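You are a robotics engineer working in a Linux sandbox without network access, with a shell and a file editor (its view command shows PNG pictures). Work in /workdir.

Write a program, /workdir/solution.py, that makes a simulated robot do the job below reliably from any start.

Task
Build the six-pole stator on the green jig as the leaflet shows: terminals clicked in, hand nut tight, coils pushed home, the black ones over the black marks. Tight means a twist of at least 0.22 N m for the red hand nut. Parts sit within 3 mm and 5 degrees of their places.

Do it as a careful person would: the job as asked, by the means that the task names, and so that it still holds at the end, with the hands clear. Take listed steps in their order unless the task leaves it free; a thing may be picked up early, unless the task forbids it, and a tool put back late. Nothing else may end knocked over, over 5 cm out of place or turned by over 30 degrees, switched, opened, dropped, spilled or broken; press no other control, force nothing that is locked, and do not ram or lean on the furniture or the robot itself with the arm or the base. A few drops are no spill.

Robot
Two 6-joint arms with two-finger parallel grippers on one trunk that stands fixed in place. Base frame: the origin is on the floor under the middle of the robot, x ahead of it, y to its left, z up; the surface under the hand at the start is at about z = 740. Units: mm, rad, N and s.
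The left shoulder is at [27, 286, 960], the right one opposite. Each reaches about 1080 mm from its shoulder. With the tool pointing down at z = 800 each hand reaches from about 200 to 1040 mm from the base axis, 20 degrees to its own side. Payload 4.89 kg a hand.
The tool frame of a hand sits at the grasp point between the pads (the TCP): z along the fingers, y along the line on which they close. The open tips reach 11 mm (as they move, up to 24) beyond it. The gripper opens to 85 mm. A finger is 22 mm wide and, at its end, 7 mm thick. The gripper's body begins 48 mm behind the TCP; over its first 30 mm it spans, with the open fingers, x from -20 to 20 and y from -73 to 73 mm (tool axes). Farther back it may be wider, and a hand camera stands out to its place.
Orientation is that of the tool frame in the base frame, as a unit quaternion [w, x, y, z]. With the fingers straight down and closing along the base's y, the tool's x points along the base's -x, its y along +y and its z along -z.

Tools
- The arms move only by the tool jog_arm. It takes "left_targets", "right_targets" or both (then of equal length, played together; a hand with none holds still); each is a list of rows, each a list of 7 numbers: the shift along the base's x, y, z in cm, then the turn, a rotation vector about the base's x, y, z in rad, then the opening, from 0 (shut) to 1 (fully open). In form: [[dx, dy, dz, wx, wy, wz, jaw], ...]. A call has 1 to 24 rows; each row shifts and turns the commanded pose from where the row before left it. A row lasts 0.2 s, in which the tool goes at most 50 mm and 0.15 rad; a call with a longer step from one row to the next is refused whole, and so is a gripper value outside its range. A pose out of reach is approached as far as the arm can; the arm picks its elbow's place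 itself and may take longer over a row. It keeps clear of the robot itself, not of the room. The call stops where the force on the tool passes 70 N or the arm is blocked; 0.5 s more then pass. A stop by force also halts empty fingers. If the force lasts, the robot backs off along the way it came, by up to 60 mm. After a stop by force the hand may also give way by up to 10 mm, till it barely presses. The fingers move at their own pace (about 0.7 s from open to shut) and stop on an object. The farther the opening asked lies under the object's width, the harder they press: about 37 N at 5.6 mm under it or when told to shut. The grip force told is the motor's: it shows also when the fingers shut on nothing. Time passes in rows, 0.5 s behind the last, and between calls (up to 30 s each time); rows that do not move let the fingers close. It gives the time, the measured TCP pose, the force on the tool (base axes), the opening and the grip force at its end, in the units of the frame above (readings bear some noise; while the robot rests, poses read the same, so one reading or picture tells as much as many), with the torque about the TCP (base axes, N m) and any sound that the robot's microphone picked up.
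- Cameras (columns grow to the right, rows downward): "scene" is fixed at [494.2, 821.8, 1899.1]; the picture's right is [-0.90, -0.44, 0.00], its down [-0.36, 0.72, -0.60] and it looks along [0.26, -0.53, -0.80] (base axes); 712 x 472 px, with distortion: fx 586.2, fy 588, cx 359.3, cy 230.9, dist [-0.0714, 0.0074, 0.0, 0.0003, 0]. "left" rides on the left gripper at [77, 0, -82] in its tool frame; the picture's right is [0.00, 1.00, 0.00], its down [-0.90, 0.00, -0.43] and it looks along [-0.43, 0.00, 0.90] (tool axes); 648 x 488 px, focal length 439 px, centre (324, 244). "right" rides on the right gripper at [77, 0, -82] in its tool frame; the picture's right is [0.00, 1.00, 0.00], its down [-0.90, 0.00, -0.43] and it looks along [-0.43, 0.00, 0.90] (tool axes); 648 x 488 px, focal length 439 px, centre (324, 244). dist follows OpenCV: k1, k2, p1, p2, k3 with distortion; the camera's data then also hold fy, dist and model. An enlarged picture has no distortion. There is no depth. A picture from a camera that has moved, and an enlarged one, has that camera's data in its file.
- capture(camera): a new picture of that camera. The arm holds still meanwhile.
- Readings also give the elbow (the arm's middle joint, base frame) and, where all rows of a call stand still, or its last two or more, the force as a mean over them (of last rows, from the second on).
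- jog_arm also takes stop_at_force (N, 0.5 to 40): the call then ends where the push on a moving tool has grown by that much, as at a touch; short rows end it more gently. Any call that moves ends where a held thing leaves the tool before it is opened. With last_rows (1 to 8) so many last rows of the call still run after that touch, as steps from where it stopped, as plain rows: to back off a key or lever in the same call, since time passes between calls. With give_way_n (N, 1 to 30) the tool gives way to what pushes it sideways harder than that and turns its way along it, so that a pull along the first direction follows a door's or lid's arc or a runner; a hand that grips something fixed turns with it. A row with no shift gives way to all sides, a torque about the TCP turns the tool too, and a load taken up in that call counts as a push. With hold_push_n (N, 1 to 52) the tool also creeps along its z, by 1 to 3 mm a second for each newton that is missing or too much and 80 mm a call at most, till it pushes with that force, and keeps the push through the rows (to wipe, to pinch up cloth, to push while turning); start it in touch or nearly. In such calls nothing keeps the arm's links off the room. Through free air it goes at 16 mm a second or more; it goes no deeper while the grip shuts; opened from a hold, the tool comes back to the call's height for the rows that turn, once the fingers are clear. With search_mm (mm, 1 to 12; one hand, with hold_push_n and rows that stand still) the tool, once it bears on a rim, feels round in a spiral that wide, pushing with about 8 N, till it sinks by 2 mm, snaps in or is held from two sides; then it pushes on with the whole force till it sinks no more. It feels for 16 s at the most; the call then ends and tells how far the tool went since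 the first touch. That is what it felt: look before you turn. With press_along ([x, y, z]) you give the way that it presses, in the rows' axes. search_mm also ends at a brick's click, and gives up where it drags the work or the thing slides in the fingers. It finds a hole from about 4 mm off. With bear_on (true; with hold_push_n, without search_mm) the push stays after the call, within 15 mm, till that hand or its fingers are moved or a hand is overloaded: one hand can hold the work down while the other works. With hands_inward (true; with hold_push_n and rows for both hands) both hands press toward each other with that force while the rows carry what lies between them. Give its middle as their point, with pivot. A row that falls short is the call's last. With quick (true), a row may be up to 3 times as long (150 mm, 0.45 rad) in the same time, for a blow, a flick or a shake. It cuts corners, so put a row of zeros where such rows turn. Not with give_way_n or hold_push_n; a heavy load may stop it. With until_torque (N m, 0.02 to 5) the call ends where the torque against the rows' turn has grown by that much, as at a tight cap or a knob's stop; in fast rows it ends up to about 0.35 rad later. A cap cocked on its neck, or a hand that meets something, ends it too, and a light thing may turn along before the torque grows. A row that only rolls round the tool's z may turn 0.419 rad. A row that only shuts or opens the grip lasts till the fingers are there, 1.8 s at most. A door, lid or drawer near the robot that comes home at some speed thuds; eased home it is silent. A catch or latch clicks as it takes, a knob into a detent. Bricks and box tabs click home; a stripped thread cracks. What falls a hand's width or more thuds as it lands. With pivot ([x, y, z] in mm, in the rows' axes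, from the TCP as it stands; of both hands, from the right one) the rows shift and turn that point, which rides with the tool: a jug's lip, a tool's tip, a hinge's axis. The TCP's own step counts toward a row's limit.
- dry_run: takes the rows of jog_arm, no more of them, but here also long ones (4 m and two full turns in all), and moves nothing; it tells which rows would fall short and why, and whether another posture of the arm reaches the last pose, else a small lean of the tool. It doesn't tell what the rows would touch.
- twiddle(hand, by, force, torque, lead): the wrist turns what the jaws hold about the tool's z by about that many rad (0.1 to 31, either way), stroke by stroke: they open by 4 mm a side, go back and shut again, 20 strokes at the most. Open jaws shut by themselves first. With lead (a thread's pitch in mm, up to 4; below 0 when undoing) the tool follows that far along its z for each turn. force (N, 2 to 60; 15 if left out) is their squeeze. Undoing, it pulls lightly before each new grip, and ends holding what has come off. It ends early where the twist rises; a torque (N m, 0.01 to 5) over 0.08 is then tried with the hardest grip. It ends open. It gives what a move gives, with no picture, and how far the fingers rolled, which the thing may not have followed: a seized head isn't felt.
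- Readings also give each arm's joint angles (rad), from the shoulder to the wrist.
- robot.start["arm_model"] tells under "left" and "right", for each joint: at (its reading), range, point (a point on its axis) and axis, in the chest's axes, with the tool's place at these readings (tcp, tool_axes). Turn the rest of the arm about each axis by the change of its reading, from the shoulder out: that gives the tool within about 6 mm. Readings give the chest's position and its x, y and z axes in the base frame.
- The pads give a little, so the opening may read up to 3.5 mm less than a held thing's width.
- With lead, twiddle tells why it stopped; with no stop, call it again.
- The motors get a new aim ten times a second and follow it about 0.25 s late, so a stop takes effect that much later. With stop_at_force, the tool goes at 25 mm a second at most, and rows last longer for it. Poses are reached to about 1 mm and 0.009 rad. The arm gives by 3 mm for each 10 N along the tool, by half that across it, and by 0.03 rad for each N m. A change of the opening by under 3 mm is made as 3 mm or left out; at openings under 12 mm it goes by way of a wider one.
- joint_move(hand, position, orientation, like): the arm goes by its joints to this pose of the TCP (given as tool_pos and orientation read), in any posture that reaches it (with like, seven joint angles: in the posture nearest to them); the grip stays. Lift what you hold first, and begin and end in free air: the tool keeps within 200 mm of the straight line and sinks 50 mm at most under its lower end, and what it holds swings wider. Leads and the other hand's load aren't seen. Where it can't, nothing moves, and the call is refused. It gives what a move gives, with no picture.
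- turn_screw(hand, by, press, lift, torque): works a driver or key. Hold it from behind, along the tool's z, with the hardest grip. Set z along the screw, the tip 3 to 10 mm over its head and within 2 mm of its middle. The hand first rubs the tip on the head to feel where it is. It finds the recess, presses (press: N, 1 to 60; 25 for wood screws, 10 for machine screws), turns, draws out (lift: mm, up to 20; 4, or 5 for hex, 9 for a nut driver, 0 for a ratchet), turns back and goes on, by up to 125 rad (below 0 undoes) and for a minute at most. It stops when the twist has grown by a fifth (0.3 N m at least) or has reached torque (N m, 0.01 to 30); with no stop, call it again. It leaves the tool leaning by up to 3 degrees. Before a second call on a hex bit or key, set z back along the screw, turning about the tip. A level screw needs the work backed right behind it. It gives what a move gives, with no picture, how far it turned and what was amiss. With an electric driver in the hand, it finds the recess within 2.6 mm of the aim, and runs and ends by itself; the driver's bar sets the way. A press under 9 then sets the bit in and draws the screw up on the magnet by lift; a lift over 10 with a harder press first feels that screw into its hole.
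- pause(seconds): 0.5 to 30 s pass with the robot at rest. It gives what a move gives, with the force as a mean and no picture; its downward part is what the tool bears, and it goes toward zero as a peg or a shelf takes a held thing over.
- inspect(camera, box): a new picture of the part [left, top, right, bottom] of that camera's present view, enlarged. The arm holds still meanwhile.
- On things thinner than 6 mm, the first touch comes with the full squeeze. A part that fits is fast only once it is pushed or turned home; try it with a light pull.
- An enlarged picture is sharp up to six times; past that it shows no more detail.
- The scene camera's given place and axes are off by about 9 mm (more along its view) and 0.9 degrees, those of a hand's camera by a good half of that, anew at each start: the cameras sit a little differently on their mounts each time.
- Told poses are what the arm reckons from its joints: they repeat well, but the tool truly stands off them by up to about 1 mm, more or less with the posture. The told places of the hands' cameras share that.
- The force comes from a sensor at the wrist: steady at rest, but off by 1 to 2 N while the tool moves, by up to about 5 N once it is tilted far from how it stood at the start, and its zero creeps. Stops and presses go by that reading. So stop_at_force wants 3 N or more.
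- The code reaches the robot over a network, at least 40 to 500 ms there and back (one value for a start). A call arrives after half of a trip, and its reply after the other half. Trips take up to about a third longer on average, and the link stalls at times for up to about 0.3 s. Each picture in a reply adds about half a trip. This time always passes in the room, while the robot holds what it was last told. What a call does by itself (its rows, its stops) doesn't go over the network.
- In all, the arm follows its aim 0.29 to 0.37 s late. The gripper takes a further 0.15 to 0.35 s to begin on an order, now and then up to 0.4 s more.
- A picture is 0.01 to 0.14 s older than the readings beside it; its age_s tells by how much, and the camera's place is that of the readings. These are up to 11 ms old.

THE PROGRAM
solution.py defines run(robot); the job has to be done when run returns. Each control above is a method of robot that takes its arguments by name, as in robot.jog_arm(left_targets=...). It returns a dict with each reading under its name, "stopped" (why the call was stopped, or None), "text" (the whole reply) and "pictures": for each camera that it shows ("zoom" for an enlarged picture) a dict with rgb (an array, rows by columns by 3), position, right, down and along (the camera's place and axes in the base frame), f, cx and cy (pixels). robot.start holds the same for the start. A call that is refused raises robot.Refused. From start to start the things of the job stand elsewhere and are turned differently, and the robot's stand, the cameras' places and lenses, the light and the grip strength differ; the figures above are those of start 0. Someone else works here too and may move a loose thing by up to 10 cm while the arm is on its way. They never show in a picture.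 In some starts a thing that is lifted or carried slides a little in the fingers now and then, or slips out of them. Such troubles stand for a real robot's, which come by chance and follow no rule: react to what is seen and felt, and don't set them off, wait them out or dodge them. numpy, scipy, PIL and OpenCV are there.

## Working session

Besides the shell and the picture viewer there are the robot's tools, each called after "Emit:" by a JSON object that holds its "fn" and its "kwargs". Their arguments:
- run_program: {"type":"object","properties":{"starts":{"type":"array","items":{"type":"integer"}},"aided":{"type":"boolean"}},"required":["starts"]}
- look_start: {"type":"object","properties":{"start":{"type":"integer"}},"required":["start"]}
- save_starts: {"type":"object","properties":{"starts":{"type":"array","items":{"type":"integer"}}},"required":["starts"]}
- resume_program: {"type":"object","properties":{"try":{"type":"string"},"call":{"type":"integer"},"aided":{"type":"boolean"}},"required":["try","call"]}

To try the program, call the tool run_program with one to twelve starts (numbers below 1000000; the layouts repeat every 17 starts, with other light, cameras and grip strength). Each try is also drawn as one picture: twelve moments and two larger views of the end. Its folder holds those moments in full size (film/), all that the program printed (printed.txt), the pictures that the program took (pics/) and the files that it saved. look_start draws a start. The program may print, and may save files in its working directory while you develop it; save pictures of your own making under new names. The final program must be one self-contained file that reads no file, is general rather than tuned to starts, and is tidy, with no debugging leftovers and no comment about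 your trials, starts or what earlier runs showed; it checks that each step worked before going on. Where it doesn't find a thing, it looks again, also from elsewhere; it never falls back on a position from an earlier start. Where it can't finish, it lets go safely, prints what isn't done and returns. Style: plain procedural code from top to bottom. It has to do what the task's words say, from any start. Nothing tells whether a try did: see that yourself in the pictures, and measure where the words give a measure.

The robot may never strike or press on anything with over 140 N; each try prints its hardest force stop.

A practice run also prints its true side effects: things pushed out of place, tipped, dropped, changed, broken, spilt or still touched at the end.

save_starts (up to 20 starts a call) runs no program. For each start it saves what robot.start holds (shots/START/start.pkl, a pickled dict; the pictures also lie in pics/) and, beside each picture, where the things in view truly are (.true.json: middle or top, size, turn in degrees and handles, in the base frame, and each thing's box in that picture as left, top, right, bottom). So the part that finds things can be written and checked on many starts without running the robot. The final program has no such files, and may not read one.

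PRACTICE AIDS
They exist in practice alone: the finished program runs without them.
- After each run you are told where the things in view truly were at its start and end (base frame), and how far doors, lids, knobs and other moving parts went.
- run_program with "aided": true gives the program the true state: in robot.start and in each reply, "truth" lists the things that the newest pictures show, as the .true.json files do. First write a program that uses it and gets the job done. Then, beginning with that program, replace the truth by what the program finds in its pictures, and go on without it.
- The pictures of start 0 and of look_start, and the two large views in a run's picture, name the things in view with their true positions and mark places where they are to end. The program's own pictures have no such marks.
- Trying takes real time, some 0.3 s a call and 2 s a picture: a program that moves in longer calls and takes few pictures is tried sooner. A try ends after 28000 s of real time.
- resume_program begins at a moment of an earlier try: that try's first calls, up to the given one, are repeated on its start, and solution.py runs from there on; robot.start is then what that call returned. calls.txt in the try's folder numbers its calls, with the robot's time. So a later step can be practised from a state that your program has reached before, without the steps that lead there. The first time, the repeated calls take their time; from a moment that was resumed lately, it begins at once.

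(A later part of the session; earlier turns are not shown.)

```bash
cd /workdir && cat src/a_geom.py src/b_parts.py
```

```text
import functools
import math

import cv2
import numpy as np
from scipy.ndimage import gaussian_filter
from scipy.optimize import least_squares
from scipy.spatial.transform import Rotation

# ----------------------------------------------------------------------------
# Poses are 4 x 4 matrices; lengths are in mm, angles in rad.
# ----------------------------------------------------------------------------

X, Y, Z = np.eye(3)
DOWN = np.diag([-1.0, 1.0, -1.0])
DEG = math.pi / 180


def dot(a, b):
    return np.einsum("...i,...i->...", a, b)


def unit(v):
    v = np.asarray(v, float)
    return v / np.sqrt(dot(v, v) + 1e-24)[..., None]


def turn(vector):
    return cv2.Rodrigues(np.asarray(vector, float))[0]


def turn_of(R):
    return Rotation.from_matrix(R).as_rotvec()


def turn_between(a, b):
    """The smallest rotation that takes direction a to direction b."""
    axis = np.cross(a, b)
    if np.linalg.norm(axis) < 1e-6 and a @ b < 0:
        return turn(math.pi * unit(np.cross(a, X if abs(a[0]) < 0.7 else Y)))
    return turn(unit(axis) * math.atan2(np.linalg.norm(axis), a @ b))


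def pose(p=(0, 0, 0), R=None):
    T = np.eye(4)
    T[:3, 3] = p
    if R is not None:
        T[:3, :3] = R
    return T


def spin(angle):
    return pose(R=turn(angle * Z))


def inverse(T):
    return np.linalg.inv(T)


def place(T, points):
    return np.asarray(points, float) @ T[:3, :3].T + T[:3, 3]


def shifted(T, by):
    return pose(T[:3, 3] + by, T[:3, :3])


def gap(A, B):
    """Distance and angle between two poses."""
    return np.linalg.norm(A[:3, 3] - B[:3, 3]), np.linalg.norm(turn_of(A[:3, :3].T @ B[:3, :3]))


def wrap(angle, period=2 * math.pi):
    return (angle + period / 2) % period - period / 2


def heading(angle):
    return np.array([math.cos(angle), math.sin(angle), 0.0])


# ----------------------------------------------------------------------------
# Shapes. A shape holds points on its edges, for matching with pictures, and
# slabs (outlines with a thickness), for hidden lines and clearances.
# ----------------------------------------------------------------------------

GRID = 0.25
PROBES = np.linspace(0.01, 0.99, 12)[:, None]


def circle(radius, at=(0, 0)):
    a = np.linspace(0, 2 * math.pi, 48 if radius > 6 else 32, endpoint=False)
    return np.c_[at[0] + radius * np.cos(a), at[1] + radius * np.sin(a)]


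def rectangle(x0, x1, y0, y1):
    return np.array([[x0, y0], [x1, y0], [x1, y1], [x0, y1]], float)


def turned(outline, angle):
    return np.asarray(outline, float) @ turn(angle * Z)[:2, :2].T


def edge_points(a, b, side1, side2, spacing=1.0):
    """Rows of point, tangent and the two faces' normals along the edges from a to b."""
    rows = []
    for p, q, n1, n2 in zip(a, b, side1, side2):
        count = max(1, round(np.linalg.norm(q - p) / spacing))
        along = (np.arange(count)[:, None] + 0.5) / count
        rows.append(np.c_[p + along * (q - p), np.tile(np.r_[unit(q - p), n1, n2], (count, 1))])
    return np.vstack(rows)


def skin(rings, ends=(-1, 1), spacing=1.0):
    """Edges of the surface through (outline, z) rings; ends are the end faces' normals, 0 for none."""
    rings = [np.c_[outline, np.full(len(outline), z)] for outline, z in rings]
    faces = [unit(np.cross(np.roll(a + b, -1, 0) - a - b, b - a)) for a, b in zip(rings, rings[1:])]
    sides = [np.tile(ends[0] * Z, (len(rings[0]), 1))] + faces + [np.tile(ends[1] * Z, (len(rings[0]), 1))]
    rows = [edge_points(ring, np.roll(ring, -1, 0), sides[k], sides[k + 1], spacing)
            for k, ring in enumerate(rings) if sides[k].any() and sides[k + 1].any()]
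    rows += [edge_points(a, b, np.roll(face, 1, 0), face, spacing)
             for a, b, face in zip(rings, rings[1:], faces) if abs(a[0, 2] - b[0, 2]) > 0.7]
    return np.vstack(rows)


def slab(outline, z0, z1, holes=()):
    """A solid as a map of the distance from its outline, between two heights."""
    corner = outline.min(0) - 12
    mask = np.zeros(np.ceil((outline.max(0) + 12 - corner) / GRID).astype(int)[::-1], np.uint8)
    for value, line in [(1, outline)] + [(0, hole) for hole in holes]:
        cv2.fillPoly(mask, [np.round((line - corner) / GRID * 16).astype(np.int32)], value, shift=4)
    distance = (cv2.distanceTransform(1 - mask, cv2.DIST_L2, 5) - cv2.distanceTransform(mask, cv2.DIST_L2, 5)) * GRID
    low, high = np.r_[outline.min(0), z0], np.r_[outline.max(0), z1]
    return dict(map=distance, corner=corner, low=low, high=high, back=np.eye(4),
                middle=(low + high) / 2, radius=np.linalg.norm(high - low) / 2)


def moved_slabs(slabs, T):
    back = inverse(T)
    return [dict(piece, back=piece["back"] @ back, middle=place(T, piece["middle"])) for piece in slabs]


def prism(outline, z0, z1, holes=(), spacing=1.0):
    edges = [skin([(outline, z0), (outline, z1)], spacing=spacing)]
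    edges += [skin([(hole[::-1], z0), (hole[::-1], z1)], spacing=min(spacing, 1.0)) for hole in holes]
    return dict(edges=np.vstack(edges), slabs=[slab(outline, z0, z1, holes)])


def lathe(profile, spacing=1.0):
    """A turned part from its (radius, z) profile, bottom to top."""
    unit_circle = circle(max(r for r, _ in profile)) / max(r for r, _ in profile)
    slabs = [slab(circle(min(r0, r1)), z0, z1) for (r0, z0), (r1, z1) in zip(profile, profile[1:]) if z1 > z0]
    return dict(edges=skin([(r * unit_circle, z) for r, z in profile], spacing=spacing), slabs=slabs)


def marking(outline, z, spacing=1.0):
    ring = np.c_[outline, np.full(len(outline), z)]
    up = np.tile(Z, (len(ring), 1))
    return dict(edges=edge_points(ring, np.roll(ring, -1, 0), up, up, spacing), slabs=[])


def moved(shape, T):
    edges = (shape["edges"].reshape(-1, 4, 3) @ T[:3, :3].T).reshape(-1, 12)
    edges[:, :3] += T[:3, 3]
    return dict(edges=edges, slabs=moved_slabs(shape["slabs"], T))


def joined(*shapes):
    return dict(edges=np.vstack([s["edges"] for s in shapes]), slabs=[b for s in shapes for b in s["slabs"]])


def outline_distance(piece, x, y):
    """Distance of points, in the slab's frame, from its outline; below zero inside."""
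    rows, columns = piece["map"].shape
    u, v = (x - piece["corner"][0]) / GRID + 0.5, (y - piece["corner"][1]) / GRID + 0.5
    inner_u, inner_v = np.minimum(np.maximum(u, 0), columns - 1), np.minimum(np.maximum(v, 0), rows - 1)
    return piece["map"][inner_v.astype(int), inner_u.astype(int)] + GRID * np.hypot(u - inner_u, v - inner_v)


def body_points(slabs, spacing):
    """Points on a grid that fill the slabs."""
    found = []
    for piece in slabs:
        axes = [np.linspace(a, b, 2 * math.ceil((b - a) / spacing) + 1)[1::2] for a, b in zip(piece["low"], piece["high"])]
        points = np.stack(np.meshgrid(*axes), -1).reshape(-1, 3)
        found.append(place(inverse(piece["back"]), points[outline_distance(piece, points[:, 0], points[:, 1]) < 0]))
    return np.vstack(found)


def clearance(slabs, points, enough=20.0):
    """The least distance of the points from the slabs, up to enough; below zero if one lies inside."""
    least = enough
    points = np.ascontiguousarray(points.T)
    low, high = points.min(1), points.max(1)
    for piece in slabs:
        if math.dist(piece["middle"], np.minimum(np.maximum(piece["middle"], low), high)) > piece["radius"] + least:
            continue
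        local = piece["back"][:3, :3] @ points + piece["back"][:3, 3:]
        beyond = np.maximum(piece["low"][:, None] - local, local - piece["high"][:, None])
        near = beyond.max(0) < least
        if near.any():
            across, along = outline_distance(piece, local[0, near], local[1, near]), beyond[2, near]
            outside = np.hypot(np.maximum(across, 0), np.maximum(along, 0))
            least = min(least, (outside + np.minimum(np.maximum(across, along), 0)).min())
    return least


def hidden(slabs, points, eye, margin=0.0):
    """Which points have a slab between them and the eye."""
    covered = np.zeros(len(points), bool)
    if not len(points) or not slabs:
        return covered
    points = np.ascontiguousarray(points.T)
    middle = points.mean(1)
    spread, sight = np.linalg.norm(points - middle[:, None], axis=0).max(), eye - middle
    aside = np.array([piece["middle"] for piece in slabs]) - middle
    aside -= np.clip(aside @ sight / (sight @ sight), 0, 1)[:, None] * sight
    for piece, distance in zip(slabs, np.linalg.norm(aside, axis=1)):
        if distance > piece["radius"] + spread + margin:
            continue
        start = piece["back"][:3, :3] @ points + piece["back"][:3, 3:]
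        ray = place(piece["back"], eye)[:, None] - start + 1e-9
        a, b = (piece["low"][:, None] - margin - start) / ray, (piece["high"][:, None] + margin - start) / ray
        enter, leave = np.maximum(np.minimum(a, b).max(0), 0), np.minimum(np.maximum(a, b).min(0), 1)
        cut = np.flatnonzero((leave > enter) & ~covered)
        if len(cut):
            steps = enter[cut] + (leave - enter)[cut] * PROBES
            x, y = start[:2, None, cut] + steps * ray[:2, None, cut]
            covered[cut] = (outline_distance(piece, x, y) < margin - 0.3).any(0)
    return covered


# ----------------------------------------------------------------------------
# The parts, the jig and the gripper. In the jig's frame the origin lies on the
# seat of the first pack, the black marks along x and the key along -y.
# ----------------------------------------------------------------------------

PACK_HEIGHT, PLATE_HEIGHT, COLLAR_HEIGHT, NUT_HEIGHT = 4.6, 6.0, 20.0, 21.0
STACK_TOP = 3 * PACK_HEIGHT
PLATE_TOP = STACK_TOP + PLATE_HEIGHT
COLLAR_TOP = PLATE_TOP + COLLAR_HEIGHT
JIG_HEIGHT, JIG_BASE, MANDREL_TOP, STUD_TOP = 40.0, -28.0, 19.7, 53.6
PEDESTAL_HEIGHT = 14.0
RIVET_HOLES = [21.2 * heading(a * DEG) for a in (90, 210, 330)]
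TERMINAL_HOLES = [21.3 * heading(a * DEG) for a in (30, 150, 270)]


def keyed_bore():
    a = np.linspace(-80 * DEG, 260 * DEG, 46)
    return np.vstack([13.9 * np.c_[np.cos(a), np.sin(a)], [[-2.45, -16.7], [2.45, -16.7]]])


def rounded(half_width, half_height, radius):
    return np.array([[sx * (half_width - radius) + radius * math.cos(a), sy * (half_height - radius) + radius * math.sin(a)]
                     for k, (sx, sy) in enumerate([(1, 1), (-1, 1), (-1, -1), (1, -1)])
                     for a in (np.linspace(0, 90, 5) + 90 * k) * DEG])


def sixfold(sector):
    return np.vstack([turned(sector, k * 60 * DEG) for k in range(6)])


def pack_shape():
    pole = [[28, -6], [50.5, -6], [53, -4.5], [53, 4.5], [50.5, 6], [28, 6], [28, 16.17]]
    return prism(sixfold(pole), 0, PACK_HEIGHT, [keyed_bore()] + [circle(3.0, at) for at in RIVET_HOLES])


def plate_shape():
    holes = [keyed_bore()] + [circle(5.2, at) for at in RIVET_HOLES] + [circle(2.0, at) for at in TERMINAL_HOLES]
    return prism(circle(27.5), 0, PLATE_HEIGHT, holes, 0.7)


def nut_shape(radius=18.5, flute_at=21.4, flute=6.4):
    lobe = 30 * DEG - math.acos((radius ** 2 + flute_at ** 2 - flute ** 2) / (2 * radius * flute_at))
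    half = math.acos((flute ** 2 + flute_at ** 2 - radius ** 2) / (2 * flute * flute_at))
    sector = [radius * heading(a) for a in np.linspace(-lobe, lobe, 5)]
    sector += [flute_at * heading(30 * DEG) - flute * heading(30 * DEG + a) for a in np.linspace(half, -half, 9)[1:-1]]
    return joined(prism(sixfold(np.array(sector)[:, :2]), 7, NUT_HEIGHT, [circle(4.35)], 0.7),
                  prism(circle(10.0), 0, 7, [circle(3.6)], 0.7))


def coil_shape():
    """The window runs along x; the flanges' long sides stand along z."""
    flange, winding, window = rounded(13.45, 14.5, 2.0), rounded(12.4, 13.6, 4.7), [rectangle(-7.35, 7.35, -8.45, 8.45)]
    core = dict(edges=skin([(winding, -8.4), (winding, 8.4)], (1, -1), 0.7), slabs=[slab(winding, -8.4, 8.4)])
    return moved(joined(prism(flange, -10, -8.4, window, 0.7), prism(flange, 8.4, 10, window, 0.7), core),
                 pose(R=np.array([Y, Z, X]).T))


def jig_shape():
    marks = [marking(side * outline, JIG_BASE + 0.3) for side in (1, -1)
             for outline in (rectangle(43.77, 71.58, -12.12, 12.12), rectangle(46.7, 68.66, -8.4, 8.4))]
    holes = [marking(circle(3.2, at), 0) for at in RIVET_HOLES]
    base = dict(edges=np.zeros((0, 12)), slabs=[slab(rectangle(-75, 75, -75, 75), -JIG_HEIGHT, JIG_BASE)])
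    return joined(base, *marks, *holes, lathe([(26.87, JIG_BASE + 0.3), (26.87, 0)]),
                  lathe([(13.6, 0), (13.6, 16.95), (11.2, MANDREL_TOP)]), prism(rectangle(-2, 2, -16.2, -13), 0, 15.4),
                  lathe([(3.95, MANDREL_TOP), (3.95, 51.6), (3.0, STUD_TOP)]))


def leaflet_shape():
    """The origin lies on the table under the middle of the leaflet's foot; it leans toward x."""
    prints = [rectangle(86.5, 155.5, 10, 78.5), np.array([[-15.5, 11], [8.5, 65], [-59.5, 84], [-87.5, 29.5]])]
    sheet = joined(*[marking(outline, 0, 3.0) for outline in prints + [rectangle(-210, 210, 0, 297)]])
    sheet["slabs"] = [slab(rectangle(-210, 210, 0, 297), -150, -0.5)]
    return moved(sheet, pose((0, 0, 5), turn(-90 * DEG * Z) @ turn(60 * DEG * X)))


def rack_shape():
    screws = [dict(edges=np.zeros((0, 12)), slabs=[slab(circle(5, (x, y)), 5, 7.5)]) for x in (-20, 20) for y in (-41, 41)]
    return joined(prism(rectangle(-28, 28, -49, 49), 0, 5), prism(rectangle(-11, 11, -49, 49), 5, 12.5), *screws,
                  *[marking(circle(2.6, (0, y)), 12.5) for y in (-36, 0, 36)])


JIG, LEAFLET, RACK = jig_shape(), leaflet_shape(), rack_shape()
PEDESTAL = lathe([(22, 0), (22, PEDESTAL_HEIGHT), (12, PEDESTAL_HEIGHT), (12, 19), (5, 19), (5, 22)])
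KEYWAY = marking(keyed_bore()[[-3, -2, -1, 0]], 0, 0.3)
SHAPES = {
    "pack": pack_shape(),
    "rivet": lathe([(1.35, 0), (2.5, 3), (2.5, 20), (4.7, 20), (4.7, 23.4), (4.1, 24)], 0.4),
    "plate": plate_shape(),
    "terminal": lathe([(0.8, 0), (1.76, 1.8), (1.76, 5), (4.4, 5), (4.4, 14), (3, 14), (3, 17), (4.4, 17), (4.4, 19)], 0.4),
    "collar": prism(circle(16.0), 0, COLLAR_HEIGHT, [circle(4.75)], 0.7),
    "nut": nut_shape(),
    "black coil": coil_shape(),
    "copper coil": coil_shape(),
}

# How each part can lie: its direction that points up, and the turn after which it looks the same.
COIL_RESTS = [(Z, 180), (Y, 180), (X, 180)]
RESTS = {
    "pack": [(Z, 60)],
    "rivet": [(Z, 0), (unit([1, 0, 0.15]), 360), (-Z, 0)],
    "plate": [(Z, 120)],
    "terminal": [(X, 360), (-Z, 0)],
    "collar": [(Z, 0), (X, 180)],
    "nut": [(Z, 60), (-Z, 60), (Y, 360)],
    "black coil": COIL_RESTS,
    "copper coil": COIL_RESTS,
}
POINTS = {kind: shape["edges"][:, :3].copy() for kind, shape in SHAPES.items()}
MIDDLES = {kind: (points.min(0) + points.max(0)) / 2 for kind, points in POINTS.items()}
SIZES = {kind: np.linalg.norm(points - MIDDLES[kind], axis=1).max() for kind, points in POINTS.items()}


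def resting(kind, up, yaw=0.0, at=(0, 0, 0)):
    """The pose of a part that lies with this side up, its middle over a point of a level surface."""
    T = spin(yaw) @ pose(R=turn_between(up, Z))
    return shifted(T, at - np.r_[place(T, MIDDLES[kind])[:2], (POINTS[kind] @ T[2, :3]).min()])


def block(x0, x1, y0, y1, z0, z1, spacing):
    """A box as a slab and as points on its faces."""
    axes = [np.linspace(a, b, math.ceil((b - a) / spacing) + 1) for a, b in ((x0, x1), (y0, y1), (z0, z1))]
    points = np.stack(np.meshgrid(*axes), -1).reshape(-1, 3)
    on_face = np.any(np.isclose(points, (x0, y0, z0)) | np.isclose(points, (x1, y1, z1)), axis=1)
    return slab(rectangle(x0, x1, y0, y1), z0, z1), points[on_face]


FINGER = [block(-11, 11, 0, 7, -37.5, 0, 2.8), block(-7.5, 7.5, 7, 14, -42, -5, 3.5),
          block(-14, 14, 0, 27, -58, -38, 5), block(-20, 20, 0, 45, -90, -58, 7)]
HAND = [block(-20, 20, -60, 60, -78, -48, 7), block(-45, 45, -45, 45, -240, -78, 12),
        block(45, 98, -18, 18, -115, -68, 7)]


def tip_reach(opening):
    """How far the fingertips lie beyond the TCP at this opening."""
    return math.sqrt(57.15 ** 2 - (opening / 2 - 5.9) ** 2) - 32.9


def finger_frames(opening):
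    return [spin(a) @ pose((0, opening / 2, tip_reach(opening))) for a in (0, math.pi)]


def finger_slabs(T, opening):
    return [piece for frame in finger_frames(opening) for piece in moved_slabs([piece for piece, _ in FINGER], T @ frame)]


@functools.lru_cache(maxsize=256)
def gripper_points(opening):
    return np.vstack([place(frame, points) for frame in finger_frames(opening) for _, points in FINGER]
                     + [points for _, points in HAND])
```

```bash
cd /workdir && cat src/c_fit.py src/d_arm.py
```

```text
# ----------------------------------------------------------------------------
# Matching shapes with pictures. A view is a picture with its camera's pose.
# ----------------------------------------------------------------------------

def project(view, points):
    """Pixel positions and depths of points."""
    local = place(inverse(view["T"]), points)
    depth = np.maximum(local[..., 2], 1.0)
    return view["f"] * local[..., :2] / depth[..., None] + view["centre"], depth


def point_at(view, pixel, height):
    """Where the ray through a pixel meets a level plane."""
    ray = view["T"][:3, :3] @ np.r_[(np.asarray(pixel) - view["centre"]) / view["f"], 1.0]
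    return view["T"][:3, 3] + ray * (height - view["T"][2, 3]) / min(ray[2], -1e-3)


def in_frame(view, pixels, border=3):
    u, v = pixels[..., 0], pixels[..., 1]
    return (np.minimum(u, view["rgb"].shape[1] - 1 - u) > border) & (np.minimum(v, view["rgb"].shape[0] - 1 - v) > border)


def visible_edges(view, shape, T, cover=(), most=600):
    """Points and tangents, in the shape's frame, of the edges that the view shows."""
    eye = place(inverse(T), view["T"][:3, 3])
    points, tangents, side1, side2 = shape["edges"].reshape(-1, 4, 3).transpose(1, 0, 2)
    rays = unit(eye - points)
    face1, face2, bend = dot(rays, side1), dot(rays, side2), dot(side1, side2)
    keep = (face1 * face2 < 0) | (((bend < 0.85) | (bend > 0.99999)) & (face1 > 0) & (face2 > 0))
    keep = np.flatnonzero(keep & (np.abs(dot(rays, tangents)) < 0.95))
    keep = keep[in_frame(view, project(view, place(T, points[keep]))[0])]
    keep = keep[np.linspace(0, len(keep) - 1, min(len(keep), most)).astype(int)]
    keep = keep[~hidden(shape["slabs"], points[keep] + 0.25 * unit(side1[keep] + side2[keep]) + 0.3 * rays[keep], eye)]
    keep = keep[~hidden(view["fingers"] + list(cover), place(T, points[keep]), view["T"][:3, 3], 0.7)]
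    return points[keep], tangents[keep]


def edge_normals(view, T, points, tangents):
    pixels, depth = project(view, place(T, points))
    along = unit(project(view, place(T, points + 0.1 * tangents))[0] - pixels)
    return pixels, np.c_[-along[:, 1], along[:, 0]], depth


def smooth_image(view):
    if "smooth" not in view:
        view["smooth"] = cv2.GaussianBlur(view["rgb"].astype(np.float32), (0, 0), 0.7)
    return view["smooth"]


def edge_offsets(view, pixels, normals, reach):
    """How far along each normal the likeliest edge lies, in pixels, and how sure it is (0 to 1)."""
    steps = np.arange(-math.ceil(reach) - 2, math.ceil(reach) + 2.1, 0.5)
    profile = 0
    for aside in (-1.5, 0.0, 1.5):
        spots = (pixels + aside * normals[:, ::-1] * [1, -1])[:, None] + steps[:, None] * normals[:, None]
        profile = profile + cv2.remap(smooth_image(view), spots.astype(np.float32), None, cv2.INTER_CUBIC,
                                      borderMode=cv2.BORDER_REPLICATE) / 3
    change = profile[:, 3:] - profile[:, :-3]
    slope = np.sqrt(dot(change, change)) / 1.5
    middle = slope[:, 1:-1]
    at = (steps[3:] + steps[:-3])[1:-1] / 2
    peak = (middle >= slope[:, :-2]) & (middle > slope[:, 2:])
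    merit = peak * np.sqrt(middle) * np.exp(-(at / reach) ** 2)
    best, row = merit.argmax(1), np.arange(len(pixels))
    before, here, after = slope[row, best], slope[row, best + 1], slope[row, best + 2]
    fraction = np.clip(0.5 * (before - after) / np.minimum(before - 2 * here + after, -1e-6), -0.5, 0.5)
    return at[best] + 0.5 * fraction, peak[row, best] * np.clip((here - 2.0) / 6.0, 0, 1)


def fit(views, shape, start, spread, reach=(2.0, 1.2, 0.7, 0.4, 0.3), cover=(), axes=None, most=600):
    """Pulls the shape's edges onto those in the views.

    spread tells how far the pose may leave start: three shifts and three turns, along axes.
    Returns the pose and the share of the visible edges that were found.
    """
    T, axes = start.copy(), np.eye(3) if axes is None else axes
    stiffness = np.diag(1 / np.asarray(spread, float) ** 2)
    share = 0.0
    for width in reach:
        marks = []
        for view in views:
            points, tangents = visible_edges(view, shape, T, cover, most)
            if len(points) < 8:
                continue
            pixels, normals, depth = edge_normals(view, T, points, tangents)
            pixel_reach = max(1.6, width * view["f"] / np.median(depth))
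            offsets, sure = edge_offsets(view, pixels, normals, pixel_reach)
            marks.append((view, points, normals, pixels + offsets[:, None] * normals, sure, pixel_reach))
        if not marks:
            return start, 0.0
        for _ in range(3):
            away = np.r_[(T[:3, 3] - start[:3, 3]) @ axes, turn_of(T[:3, :3] @ start[:3, :3].T) @ axes]
            left, right, found = stiffness.copy(), -stiffness @ away, []
            for view, points, normals, targets, sure, pixel_reach in marks:
                world = place(T, points)
                pixels, depth = project(view, world)
                miss = dot(targets - pixels, normals)
                slant = dot(view["centre"] - pixels, normals)
                pull = (np.c_[view["f"] * normals, slant] / depth[:, None]) @ view["T"][:3, :3].T
                rows = np.c_[pull @ axes, np.cross(world - T[:3, 3], pull) @ axes]
                scale = max(0.5, 0.35 * pixel_reach)
                weight = 0.15 * sure / (1 + (miss / scale) ** 2) ** 2 / scale ** 2
                left += rows.T @ (rows * weight[:, None])
                right += rows.T @ (weight * miss)
                found.append((sure > 0.15) & (np.abs(miss) < np.maximum(0.9, 0.2 * view["f"] / depth)))
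            step = np.linalg.solve(left, right)
            T = pose(T[:3, 3] + axes @ step[:3], turn(axes @ step[3:]) @ T[:3, :3])
        share = np.concatenate(found).sum() / max(40, sum(map(len, found)))
    return T, share


def edge_maps(view, scale):
    """For eight directions, how clearly an edge runs through each pixel of the shrunk picture."""
    if view.get("scale") != scale:
        small = cv2.resize(view["rgb"].astype(np.float32), None, fx=scale, fy=scale, interpolation=cv2.INTER_AREA)
        small = cv2.GaussianBlur(small, (0, 0), 0.6)
        dx, dy = cv2.Sobel(small, -1, 1, 0) / 8, cv2.Sobel(small, -1, 0, 1) / 8
        xx, xy, yy = dot(dx, dx), dot(dx, dy), dot(dy, dy)
        strength = np.sqrt(xx + yy)
        strength = np.maximum(strength - 2.0, 0) / (strength + 6.0)
        cosine, sine = (xx - yy) / (xx + yy + 1e-6), 2 * xy / (xx + yy + 1e-6)
        agree = [0.5 + 0.5 * math.cos(a) * cosine + 0.5 * math.sin(a) * sine for a in np.arange(8) * math.pi / 4]
        view.update(scale=scale, maps=[cv2.GaussianBlur(strength * np.square(share * share), (0, 0), 0.6) for share in agree])
    return view["maps"]


def seek_scale(view, point, grain):
    """How much the picture may be shrunk for a pixel to span this grain at the point."""
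    return min(1.0, round(project(view, point)[1] / view["f"] / grain, 2))


def seek(view, shape, guesses, span, grain=0.6, cover=(), plane=Z, peaks=1, scale=None):
    """Slides each guessed pose over the picture by up to span; returns (score, pose), best first."""
    scale = scale or seek_scale(view, guesses[0][:3, 3], grain)
    room = math.ceil(span * view["f"] / project(view, guesses[0][:3, 3])[1] * scale)
    padded = [cv2.copyMakeBorder(m, *[room + 1] * 4, cv2.BORDER_CONSTANT, value=0) for m in edge_maps(view, scale)]
    results = []
    for T in guesses:
        points, tangents = visible_edges(view, shape, T, cover, 240)
        if len(points) < 12:
            continue
        pixels, normals, _ = edge_normals(view, T, points, tangents)
        cells = np.round((pixels + 0.5) * scale + 0.5).astype(int)
        kinds = np.round(np.arctan2(normals[:, 1], normals[:, 0]) * 8 / math.pi).astype(int) % 8
        total = np.zeros((2 * room + 1, 2 * room + 1), np.float32)
        for (u, v), k in zip(cells, kinds):
            total += padded[k][v:v + 2 * room + 1, u:u + 2 * room + 1]
        for _ in range(peaks):
            v, u = np.unravel_index(total.argmax(), total.shape)
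            pixel = project(view, T[:3, 3])[0] + np.array([u - room, v - room]) / scale
            ray = view["T"][:3, :3] @ np.r_[(pixel - view["centre"]) / view["f"], 1.0]
            at = view["T"][:3, 3] + ray * ((T[:3, 3] - view["T"][:3, 3]) @ plane) / (ray @ plane)
            results.append((total[v, u] / (len(cells) + 10), pose(at, T[:3, :3])))
            cv2.circle(total, (int(u), int(v)), 12, 0, -1)
    return sorted(results, key=lambda result: -result[0])


def sweep(view, shape, guesses, grain, peaks):
    """Like seek, but over the whole view, which it redraws as seen from far above the shape's top."""
    top = place(guesses[0], shape["edges"][:, :3])[:, 2].max()
    middle = point_at(view, view["centre"], top)
    span = min(450.0, 0.9 * np.linalg.norm(middle - view["T"][:3, 3]))
    steps = np.arange(-span, span, grain)
    points = middle + np.dstack([*np.meshgrid(steps, -steps), np.zeros((len(steps), len(steps)))])
    pixels, depth = project(view, points)
    blurred = cv2.GaussianBlur(view["rgb"], (0, 0), 0.4 * grain * view["f"] / np.median(depth))
    above = dict(rgb=cv2.remap(blurred, pixels.astype(np.float32), None, cv2.INTER_LINEAR, borderMode=cv2.BORDER_REPLICATE),
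                 f=1e4 / grain, centre=np.full(2, span / grain), T=pose(middle + 1e4 * Z, turn(math.pi * X)), fingers=[])
    return seek(above, shape, [shifted(T, np.r_[middle[:2], 0]) for T in guesses], span, grain, peaks=peaks)


# ----------------------------------------------------------------------------
# Moving the arms and taking pictures.
# ----------------------------------------------------------------------------

HANDS = ("left", "right")
FULL_OPENING = 85.0
CAMERA_MOUNT = pose((77, 0, -82), np.array([Y, unit([-0.9023, 0, -0.431]), unit([-0.431, 0, 0.9023])]).T)
ROLL_LIMIT = 2.9
TRAVEL_HEIGHT = 125.0

cell = {}   # the robot, its last reply, the table's height, the jig's pose, what lies about and what has gone wrong
arms = {}   # for each hand: its build, its commanded pose and opening, its hold and its camera's corrections


def set_up(robot):
    cell.update(robot=robot, reply=robot.start, table=740.0, jig=None, fixtures=[], parts=[], built=[],
                record=[], snaps=0, lead=None, failed=[])
    for hand in HANDS:
        model = robot.start["arm_model"][hand]
        points, axes = np.array(model["point"]), np.array(model["axis"])
        arms[hand] = dict(
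            base=points[0] + robot.start["chest position"],
            span=sum(np.linalg.norm(np.cross(b - a, axes[1])) for a, b in (points[[1, 3]], points[[3, 4]])),
            offset=(points[6] - points[0]) @ axes[1], wrist=abs((points[6] - points[5]) @ axes[5]),
            length=abs((np.array(model["tcp"]) - points[5]) @ axes[6]),
            opening=FULL_OPENING, hold=None, parked=False, mount=np.eye(4), shift=np.zeros(3), bias=np.zeros(3))
        arms[hand]["aim"] = tool_pose(hand)


def other(hand):
    return HANDS[1 - HANDS.index(hand)]


def tool_pose(hand):
    w, x, y, z = cell["reply"][hand + "_orientation"]
    return pose(cell["reply"][hand + "_tool_pos"] + arms[hand]["bias"], Rotation.from_quat([x, y, z, w]).as_matrix())


def opening_of(hand):
    return cell["reply"][hand + "_opening"]


def force_on(hand):
    return np.array(cell["reply"][hand + "_contact_force"])


def posture(hand, T):
    """How far the arm is stretched (1 is straight) and how far its wrist is rolled at one pose or many."""
    arm = arms[hand]
    wrist = T[..., :3, 3] - arm["length"] * T[..., :3, 2] - arm["base"]
    swing = np.arctan2(wrist[..., 1], wrist[..., 0]) - np.arcsin(
        arm["offset"] / np.maximum(np.hypot(wrist[..., 0], wrist[..., 1]), abs(arm["offset"])))
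    side = np.stack([-np.sin(swing), np.cos(swing), 0 * swing], -1)
    ahead = unit(np.cross(T[..., :3, 2], side))
    stretch = np.linalg.norm(wrist - arm["wrist"] * ahead - arm["offset"] * side, axis=-1) / arm["span"]
    return stretch, np.arctan2(dot(ahead, T[..., :3, 1]), -dot(ahead, T[..., :3, 0]))


def reachable(hand, T, most=0.985, roll_limit=ROLL_LIMIT):
    """Whether the arm can take the pose, or each of many, and stay clear of where the other hand is parked."""
    stretch, roll = posture(hand, T)
    across = T[..., 1, 3] * np.sign(arms[other(hand)]["base"][1])
    return (stretch > 0.3) & (stretch < most) & (np.abs(roll) < roll_limit) & (across < 80 + 0.4 * T[..., 0, 3])


def poses_between(hand, A, B, step):
    """Poses along the straight line, with the wrist rolling the way that its joint allows."""
    rolls = [posture(hand, T)[1] for T in (A, B)]
    first, last = [T[:3, :3] @ turn(-roll * Z) for T, roll in zip((A, B), rolls)]
    swing = turn_of(last @ first.T)
    count = max(1, math.ceil(gap(A, B)[0] / step), math.ceil((np.linalg.norm(swing) + abs(rolls[1] - rolls[0])) / 0.145))
    return [pose(A[:3, 3] + s * (B - A)[:3, 3], turn(s * swing) @ first @ turn((rolls[0] + s * (rolls[1] - rolls[0])) * Z))
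            for s in np.arange(1, count + 1) / count]


def take_in(reply):
    """Keeps a reply, counts the snaps heard, and notes the place where a hand finds itself empty."""
    cell["reply"] = reply
    cell["snaps"] += "snap" in reply["text"] or "click" in reply["text"]
    if "left the tool" in (reply["stopped"] or ""):
        cell["reply"] = dict(cell["robot"].pause(seconds=1.0), stopped=reply["stopped"])
    for hand in HANDS:
        if arms[hand]["hold"] and opening_of(hand) < 0.8:
            arms[hand]["hold"], cell["lead"] = None, place(tool_pose(hand), (0, 0, 20))


def jog(hand, waypoints=(), opening=None, step=40.0, rest=1, **options):
    """Moves through the waypoints and rests for some rows. Returns why it was stopped, if it was."""
    arm = arms[hand]
    if opening is not None:
        arm["opening"] = min(FULL_OPENING, max(0.0, opening))
    path = [arm["aim"]]
    for T in waypoints:
        if not np.allclose(path[-1], T):
            path += poses_between(hand, path[-1], T, step)
    path += [path[-1]] * rest
    for first in range(0, len(path) - 1, 24):
        piece = path[first:first + 25]
        rows = [[*((B - A)[:3, 3] / 10).tolist(), *turn_of(B[:3, :3] @ A[:3, :3].T).tolist(), arm["opening"] / FULL_OPENING]
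                for A, B in zip(piece, piece[1:])]
        take_in(cell["robot"].jog_arm(**{hand + "_targets": rows}, **options))
        distance, angle = gap(piece[-1], tool_pose(hand))
        lost = distance > 1.3 + 0.3 * np.linalg.norm(force_on(hand)) or angle > 0.02
        arm["aim"] = tool_pose(hand) if cell["reply"]["stopped"] or lost else piece[-1]
        if cell["reply"]["stopped"]:
            return cell["reply"]["stopped"]
    return None


def move_by(hand, by, step=10.0, **options):
    return jog(hand, [shifted(arms[hand]["aim"], by)], step=step, **options)


def set_opening(hand, opening):
    return jog(hand, opening=opening, rest=1)


def sync(hand):
    """In free air, takes the measured pose as the one that further moves start from."""
    arms[hand]["aim"] = tool_pose(hand)


def lifted(T, height):
    """The pose, raised if need be until the fingertips are this far over the table."""
    return shifted(T, max(0.0, cell["table"] + height - place(T, (0, 0, 24))[2]) * Z)


def room_at(T, opening=FULL_OPENING):
    return clearance(cell["fixtures"], place(T, gripper_points(opening)))


def travel(hand, T, opening=None, height=TRAVEL_HEIGHT):
    """Goes up, across and down to a pose in free air, round any fixture in the way. Returns whether it got there."""
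    if not arms[other(hand)]["parked"] and not arms[other(hand)]["hold"] and not park(other(hand)):
        return False
    arms[hand]["parked"] = False
    start, end = lifted(arms[hand]["aim"], height), lifted(T, height)
    way = [start, end]
    if min(room_at(P) for P in poses_between(hand, start, end, 40.0)[::2]) < min(12, room_at(start) - 1, room_at(end) - 1):
        way = [start, shifted(start, -90 * X), shifted(end, -90 * X), end]
    jog(hand, way + [T], opening, rest=2)
    sync(hand)
    return gap(T, tool_pose(hand))[0] < 6


def park(hand):
    """Takes the hand out of the other's way. Returns whether it got there."""
    T = pose((430, math.copysign(480, arms[hand]["base"][1]), cell["table"] + 270), DOWN)
    start = lifted(arms[hand]["aim"], TRAVEL_HEIGHT + 30)
    jog(hand, [start, shifted(start, -60 * unit((start[:3, 3] - arms[hand]["base"]) * [1, 1, 0])), T])
    sync(hand)
    arms[hand]["parked"] = gap(T, tool_pose(hand))[0] < 50
    return arms[hand]["parked"]


def camera_pose(hand, T):
    return T @ CAMERA_MOUNT @ arms[hand]["mount"]


def look(hand, point=None, radius=None):
    """A view from the hand's camera: whole, or enlarged to show this much about a point."""
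    if point is None:
        picture = cell["robot"].capture(camera=hand)["pictures"][hand]
    else:
        whole = cell["robot"].start["pictures"][hand]
        size = np.array(whole["rgb"].shape[1::-1])
        now = dict(T=camera_pose(hand, tool_pose(hand)), f=whole["f"], centre=np.array([whole["cx"], whole["cy"]]))
        pixel, depth = project(now, point)
        half = size * np.clip(radius * whole["f"] / depth / size[1], 1 / 12, 0.49)
        middle = np.clip(pixel, half, size - half)
        picture = cell["robot"].inspect(camera=hand, box=np.r_[middle - half, middle + half].tolist())["pictures"]["zoom"]
    axes = Rotation.from_matrix(np.array([picture["right"], picture["down"], picture["along"]]).T).as_matrix()
    tool = pose(picture["position"] + arms[hand]["shift"], axes) @ inverse(CAMERA_MOUNT)
    change = tool[:3, 3] - tool_pose(hand)[:3, 3]
    arms[hand]["bias"] = arms[hand]["bias"] + change
    arms[hand]["aim"] = shifted(arms[hand]["aim"], change)
    return dict(rgb=picture["rgb"], f=picture["f"], centre=np.array([picture["cx"], picture["cy"]]) - 0.5, hand=hand,
                tool=tool, T=camera_pose(hand, tool), fingers=finger_slabs(tool, opening_of(hand)))


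def viewing_pose(hand, point, distance, roll=0.0, lean=0.0, swing=0.0):
    """A reachable pose that shows the point just above the picture's middle, leaning no more than it must."""
    toward = point - arms[hand]["base"]
    yaw = math.atan2(toward[1], toward[0]) + swing
    for tilt in np.arange(lean, 1.2, 0.1):
        R = turn(yaw * Z) @ turn(-tilt * Y) @ DOWN @ turn(roll * Z)
        T = pose(point - R @ place(CAMERA_MOUNT, distance * unit([0, -0.12, 1])), R)
        if reachable(hand, T, 0.97) and room_at(T) > 12:
            return T
    return None
```

```bash
cd /workdir && cat src/e_survey.py src/g_plan.py
```

```text
# ----------------------------------------------------------------------------
# Finding the jig, and by it how the hand cameras truly sit.
# ----------------------------------------------------------------------------

OVERVIEW = [(x * side, y) for y, side in ((300, 1), (70, -1), (-150, 1), (-370, -1)) for x in (-125, 125)]


def nearer_hand(point):
    return min(HANDS, key=lambda hand: math.dist(arms[hand]["base"], point))


def view_from_above(point, distance=390.0, lean=0.0, swing=0.0):
    """A whole view of this point, or None if no hand can take one."""
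    for hand in (nearer_hand(point), other(nearer_hand(point))):
        T = viewing_pose(hand, point, distance, 0.0, lean, swing)
        if T is not None:
            travel(hand, T, FULL_OPENING)
            return look(hand)
    return None


def table_relative(view):
    """The picture's colours as multiples of the table's."""
    if "relative" not in view:
        image = smooth_image(view) + 1
        sample = image[::4, ::4].reshape(-1, 3)
        sample = sample[(sample.min(1) > 0.62 * sample.max(1)) & (sample.sum(1) >= np.median(sample.sum(1)))]
        view["relative"] = image / (np.median(sample, 0) if len(sample) > 50 else 150.0).astype(np.float32)
    return view["relative"]


def blobs(view, mask, height):
    """Place, on a level plane, and seen area in square mm of each patch of the mask."""
    _, _, sizes, middles = cv2.connectedComponentsWithStats(mask.astype(np.uint8))
    found = []
    for size, middle in zip(sizes[1:, cv2.CC_STAT_AREA], middles[1:]):
        point = point_at(view, middle, height)
        if size >= 8 and np.linalg.norm(point - view["T"][:3, 3]) < 620:
            found.append((point, size * (project(view, point)[1] / view["f"]) ** 2))
    return found


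def best_of(fits):
    return max(fits, key=lambda result: result[1], default=(None, 0.0))


def find_jig():
    """Looks over the table until it sees the jig. Returns its rough pose, or None."""
    for x, y in ((700, 100), (780, 200), (620, 0), (780, -100), (600, 300), (600, -280), (800, 420), (800, -380), (450, 0)):
        view = view_from_above(np.array([x, y, cell["table"]]), 430)
        if view is None:
            continue
        red, green, blue = table_relative(view).transpose(2, 0, 1)
        for point, area in blobs(view, (green > 1.25 * red) & (green > 1.08 * blue), cell["table"] + 12):
            if 11000 < area < 28000:
                seat = np.r_[point[:2], cell["table"] + JIG_HEIGHT]
                results = seek(view, JIG, [pose(seat) @ spin(a * DEG) for a in range(0, 360, 4)], 35, 1.2)
                T, share = best_of(fit([view], JIG, T, (15, 15, 15, 0.02, 0.02, 0.1), (4, 3, 2, 1.2, 0.8)) for _, T in results[:4])
                if share > 0.6:
                    return T
    return None


def calibrate(hand, jig):
    """Looks at the jig from several sides and works out where the camera sits. Returns the jig's pose or None."""
    seen = []
    middle = place(jig, (0, 0, -5))
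    for roll, lean, swing in ((0, -0.3, 0), (-1.2, 0, 0), (-2.2, 0.3, 0), (0, 0.6, 0.5), (0, 0.6, -0.5), (1.2, 0, 0), (2.2, 0.3, 0)):
        T = viewing_pose(hand, middle, 260, roll, lean, swing)
        if T is None or place(T, (0, 0, 11))[2] < cell["table"] + TRAVEL_HEIGHT:
            continue
        travel(hand, T, FULL_OPENING)
        view = look(hand, middle, 80)
        for _, T in seek(view, JIG, [jig @ spin(a * DEG) for a in (-3, 0, 3)], 25)[:1]:
            T, share = fit([view], JIG, T, (15, 15, 15, 0.03, 0.03, 0.05), (3, 2, 1.2, 0.7, 0.4, 0.3))
            if share > 0.6:
                seen.append((view["tool"], inverse(view["T"]) @ T))
    if len(seen) < 4:
        return None

    def unpack(x):
        return pose(x[:3], turn(x[3:6])), jig @ pose(x[6:9], turn(x[9:12]))

    def misses(x):
        mount, T = unpack(x)
        errors = [inverse(T) @ tool @ CAMERA_MOUNT @ mount @ in_camera for tool, in_camera in seen]
        return np.concatenate([np.r_[E[:3, 3], 150 * turn_of(E[:3, :3])] / 0.2 for E in errors] + [x[:3] / 6, x[3:6] / 0.01])

    solved = least_squares(misses, np.zeros(12), loss="soft_l1")
    solved = least_squares(misses, solved.x, loss="cauchy", f_scale=2.0)
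    arms[hand]["mount"], T = unpack(solved.x)
    return T


def locate_jig():
    """Finds the jig and makes both arms agree on its place."""
    rough = find_jig()
    by_right = None if rough is None else calibrate("right", rough)
    by_left = None if by_right is None else calibrate("left", rough)
    if by_left is None:
        return False
    cell["jig"] = pose(by_left[:3, 3]) @ spin(math.atan2(by_left[1, 0], by_left[0, 0]))
    cell["table"] = by_left[2, 3] - JIG_HEIGHT
    arms["right"]["shift"] = (by_left - by_right)[:3, 3]
    return True


# ----------------------------------------------------------------------------
# Choosing how to hold a part. A grip is the tool's pose in the part's frame.
# ----------------------------------------------------------------------------

def grips(uses, point, width, axes, approaches, asides, depths, cost=0.0):
    """Grips that close along the axes. Approach 0 comes from above; the tips pass the point by a depth."""
    family = []
    for axis in axes:
        for angle in approaches:
            along = turn(angle * DEG * axis) @ (-Z if abs(axis[2]) < 0.5 else -X)
            across = np.cross(axis, along)
            for aside in asides:
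                for rank, depth in enumerate(depths):
                    tcp = point + aside * across + (depth - tip_reach(width - 2)) * along
                    family.append(dict(uses=uses, G=pose(tcp, np.array([across, axis, along]).T), width=width,
                                       cost=cost + abs(aside) / 8 + rank / 2))
    return family


def headings(first, step):
    return [heading(a * DEG) for a in range(first, 360, step)]


def spins(step):
    return np.array([spin(a * DEG) for a in range(0, 360, step)])


ALL_ROUND, SLIGHT, SIDEWAYS = range(0, 360, 15), (0, 15, -15, 30, -30), range(45, 316, 15)
COIL_GRIPS = (grips("build shift", 0 * Z, 26.9, [Y], SLIGHT, [0], [4, -2])
              + grips("shift", 0 * Z, 26.9, [Y], ALL_ROUND, [0], [2, -3, -7], 0.5)
              + grips("shift", 0 * Z, 20.0, [X], ALL_ROUND, [0], [2, -3, -7], 0.5)
              + grips("shift", 0 * Z, 29.0, [Z], ALL_ROUND, [0], [2, -3], 1.0))
GRIPS = {
    "pack": grips("build shift", 2.3 * Z, 64.6, headings(30, 60), [0], [0], [3.0, 1.5]),
    "rivet": (grips("build shift", 22 * Z, 9.4, [Y], (*SLIGHT, 45, -45), [0, 5, -5], [3.5, 2.5])
              + grips("take", 22 * Z, 9.4, [Y], [0], [0], [3.5])
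              + grips("give", 12 * Z, 5.0, [Y], (81.5, -81.5), [7, -7], [2.6, 2.0])
              + grips("shift", 12 * Z, 5.0, [Y], SIDEWAYS, [0, 5, -5, 8, -8], [2.5, 1.6], 1.0)
              + grips("shift", 12 * Z, 24.0, [Z, -Z], (0, 15, 30), [0, 7, -7], [2.0], 2.5)),
    "plate": (grips("build shift", 3 * Z, 55.0, headings(0, 15), [0], [0], [2.2])
              + grips("shift", 3 * Z, 55.0, headings(0, 30), SLIGHT[1:], [7, -7], [1.2], 1.0)),
    "terminal": (grips("build take", 15 * Z, 8.8, [Y], [0], [0], [4.0])
                 + grips("give", -1.8 * Z, 8.8, [Y], (90, -90), [0], [3.6, 2.8])
                 + grips("shift", 9.5 * Z, 8.8, [Y], SIDEWAYS, [0, 4, -4, 8, -8], [3.6, 2.8, 2.0])
                 + grips("shift", 9.5 * Z, 19.0, [Z, -Z], (0, 15, 30), [0, 7.5, -7.5], [3.0, 2.0], 1.5)),
    "collar": (grips("build shift", 14 * Z, 32.0, [Y], SLIGHT, [0], [4, 1])
               + grips("shift", 10 * Z, 32.0, [Y], ALL_ROUND, [0], [4, 1], 0.5)),
    "nut": (grips("build shift", 14 * Z, 35.4, [heading(30 * DEG)], [0], [0], [4, 1])
            + grips("shift", 14 * Z, 35.4, [heading(30 * DEG)], ALL_ROUND, [0], [5, 2], 0.5)),
    "black coil": COIL_GRIPS,
    "copper coil": COIL_GRIPS,
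}

# The turns that leave a part as it was.
HALF_TURNS = np.array([np.eye(4)] + [pose(R=turn(math.pi * axis)) for axis in (X, Y, Z)])
SYMMETRIES = {"pack": spins(360), "rivet": spins(15), "plate": spins(360), "terminal": spins(15), "collar": spins(15),
              "nut": spins(60), "black coil": HALF_TURNS, "copper coil": HALF_TURNS}

# The sides up, best first, with which a part may be set down to be gripped anew.
SET_DOWN = {"pack": [Z], "rivet": [RESTS["rivet"][1][0]], "plate": [Z], "terminal": [X], "collar": [Z], "nut": [Z, Y],
            "black coil": [Z], "copper coil": [Z]}


def grips_for(kind, use):
    return sorted((grip for grip in GRIPS[kind] if use in grip["uses"]), key=lambda grip: grip["cost"])


def surroundings(part=None):
    """The slabs of what is fixed or built, and those of the other loose parts."""
    return cell["fixtures"] + slabs_of(cell["built"]), slabs_of([old for old in cell["parts"] if old is not part])


def opening_with_room(T, width, around, care):
    """An opening with which the gripper can come down to this pose and close there, and the room it leaves."""
    fixed, loose = around
    for opening in (min(FULL_OPENING, width + 13), width + 6):
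        wide = place(T, gripper_points(opening))
        points = np.vstack([place(T, gripper_points(width - 2)), wide, wide + 14 * Z, wide + 30 * Z])
        if points[:, 2].min() > cell["table"] + 0.4:
            room = min(clearance(fixed, points, 6.0) - 0.5, clearance(loose, points, 8.0) - care)
            if room > 0:
                return opening, room
    return None, 0.0


def suits(kind, grip):
    """Whether the fingers, as they close, meet the part at the grip's width and not before."""
    if "suits" not in grip:
        grip["suits"] = clearance(SHAPES[kind]["slabs"], place(grip["G"], gripper_points(grip["width"] + 1)), 1.0) > -0.3
    return grip["suits"]


def best_hold(hand, grip, poses, around, care, most=50 * DEG, bound=99.0):
    """Of these poses of a part, the one at which the hand holds it best by this grip; None if there is none."""
    tools = poses @ grip["G"]
    tilt = np.arccos(np.clip(-tools[:, 2, 2], -1, 1))
    stretch, roll = posture(hand, tools)
    costs = tilt / (15 * DEG) + np.abs(roll) / 6 + np.maximum(stretch - 0.95, 0) * 25
    for T in cell["failed"]:
        costs += 3 * ((np.linalg.norm(tools[:, :3, 3] - T[:3, 3], axis=1) < 6) & (np.abs(tools[:, :3, 1] @ T[:3, 1]) > 0.95))
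    best, possible = None, (tilt < most) & reachable(hand, tools, roll_limit=ROLL_LIMIT - 0.1)
    for k in np.argsort(costs):
        if costs[k] > (best["cost"] if best else bound) - 0.2:
            break
        if possible[k]:
            opening, room = opening_with_room(tools[k], grip["width"], around, care)
            cost = costs[k] + max(0.0, 3 - room) / 3 + (0.7 if opening and opening < grip["width"] + 8 else 0)
            if opening and (best is None or cost < best["cost"]):
                best = dict(hand=hand, grip=grip, T=poses[k], opening=opening, cost=cost)
    return best


def best_move(part, use, targets, care):
    """The best pair of holds that takes the part from where it is to one of the target poses, or None."""
    kind, around, best, least = part["kind"], surroundings(part), None, 99.0
    for grip in grips_for(kind, use):
        for hand in HANDS:
            cost = grip["cost"] + 0.4 * (hand != "left")
            if cost < least and suits(kind, grip):
                start = best_hold(hand, grip, part["T"] @ SYMMETRIES[kind], around, care, bound=least - cost)
                end = start and best_hold(hand, grip, targets, around, care, bound=least - cost - start["cost"])
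                if end and cost + start["cost"] + end["cost"] < least:
                    best, least = (start, end), cost + start["cost"] + end["cost"]
    return best


def release_poses(step):
    return cell["jig"] @ step["seat"] @ pose(step["way"] * step["release"]) @ SYMMETRIES[step["kind"]]


def meeting_pose(giver, give, take):
    """Where a part is held for the handover: ahead of the robot, with both tools leaning down toward it."""
    a, b = give["G"][:3, 2], take["G"][:3, 2]
    up, leftward = -unit(a + b), unit(a - b) * (1 if giver == "right" else -1)
    return pose((cell["jig"][0, 3] - 170, 0, cell["table"] + 110), np.array([np.cross(leftward, up), leftward, up]))


def best_handover(part, targets, care):
    """Holds for one hand to pick the part up, and for the other to take it over and to seat it; or None."""
    kind, around, options = part["kind"], surroundings(part), []
    for giver in HANDS:
        for take in grips_for(kind, "take"):
            end = best_hold(other(giver), take, targets, around, care, 10 * DEG)
            for give in grips_for(kind, "give") if end else ():
                start = suits(kind, give) and best_hold(giver, give, part["T"] @ SYMMETRIES[kind], around, care, 25 * DEG)
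                meeting = meeting_pose(giver, give, take)
                for turned_take in (take["G"], spin(math.pi) @ take["G"]) if start else ():
                    if reachable(giver, meeting @ give["G"]) and reachable(other(giver), meeting @ turned_take):
                        camera_below = (meeting @ turned_take)[2, 0] < 0
                        cost = give["cost"] + start["cost"] + end["cost"] + 2 * camera_below + (giver == "left")
                        options.append((cost, start, dict(T=meeting, grip=dict(take, G=turned_take)), end))
    return min(options, key=lambda option: option[0])[1:] if options else None


def free_spot(part):
    """A clear spot of the table, before the jig, that both hands reach."""
    fixed, loose = surroundings(part)
    spots = [np.r_[cell["jig"][:2, 3] + (x, y), cell["table"]] for x in (-150, -180, -210) for y in range(-240, 121, 30)]
    spots = [spot for spot in spots if all(reachable(hand, pose(spot + 20 * Z, DOWN), 0.93) for hand in HANDS)]
    return max(spots, key=lambda spot: clearance(fixed + loose, spot[None] + 8 * Z, 85.0) - 0.05 * abs(spot[1]))


def set_down_poses(kind, up, spot):
    return np.concatenate([resting(kind, up, a * DEG, spot + 0.8 * Z) @ SYMMETRIES[kind] for a in range(0, 360, 30)])


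def best_shift(part, care):
    """Holds that set the part down at a free spot, if possible with its best side up; or None."""
    kind, spot = part["kind"], free_spot(part)
    for up in SET_DOWN[kind]:
        holds = best_move(part, "shift", set_down_poses(kind, up, spot), care)
        if holds:
            return holds
    return None


def best_nudge(part):
    """A hand and the two poses between which its shut fingers push the part into the open; or None."""
    (fixed, loose), middle = surroundings(part), middle_of(part)
    points, tips = place(part["T"], POINTS[part["kind"]][::4]), gripper_points(0.0)
    best, least = None, 99.0
    for way in headings(0, 20):
        if min(clearance(fixed, points + way * d + 1.5 * Z, 1.0) for d in (5, 15, 30)) < -1.0:
            continue
        gain = clearance([piece for piece in fixed if top_of(piece) > points[:, 2].min() + 3], points + way * 35, 30.0)
        behind = middle + way * ((points - middle) @ way).min()
        for tilt, toward in [(0, X)] + [(tilt, toward) for tilt in (20, 35, 50, 63) for toward in headings(0, 30)]:
            for roll in range(0, 360, 45):
                R = turn(tilt * DEG * toward) @ turn(math.atan2(way[1], way[0]) * Z) @ DOWN @ turn(roll * DEG * Z)
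                cost = tilt / 15 - gain / 10 + (roll % 90) / 90
                if cost >= least:
                    continue
                T = pose(behind, R)
                body = place(T, tips)
                T = shifted(T, (points[:, 2].min() + 2.0 - body[:, 2].min()) * Z)
                body = place(T, tips)
                low = body[body[:, 2] < points[:, 2].max()]
                T = shifted(T, (behind - low.mean(0)) * [1, 1, 0] - way * (((low - low.mean(0)) @ way).max() + 2))
                path = [T @ pose((0, 0, -d)) for d in (45, 30, 15, 0)] + [shifted(T, way * d) for d in (12, 24, 37)]
                hands = [hand for hand in HANDS if reachable(hand, np.array(path)).all()]
                if hands and all(clearance(fixed + loose, place(P, tips), 2.0) > 0.7 for P in path[::-1]):
                    best, least = (hands[0], T, path[-1]), cost
    return best


def plan(part, step):
    """What to do with the part ("build", "shift" or "nudge") and how; or None twice."""
    targets = release_poses(step)
    for care in (2.0, -3.0):
        holds = best_move(part, "build", targets, care) or best_handover(part, targets, care)
        if holds:
            return "build", holds
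        holds = best_shift(part, care)
        if holds:
            return "shift", holds
    push = best_nudge(part)
    return push and "nudge", push
```

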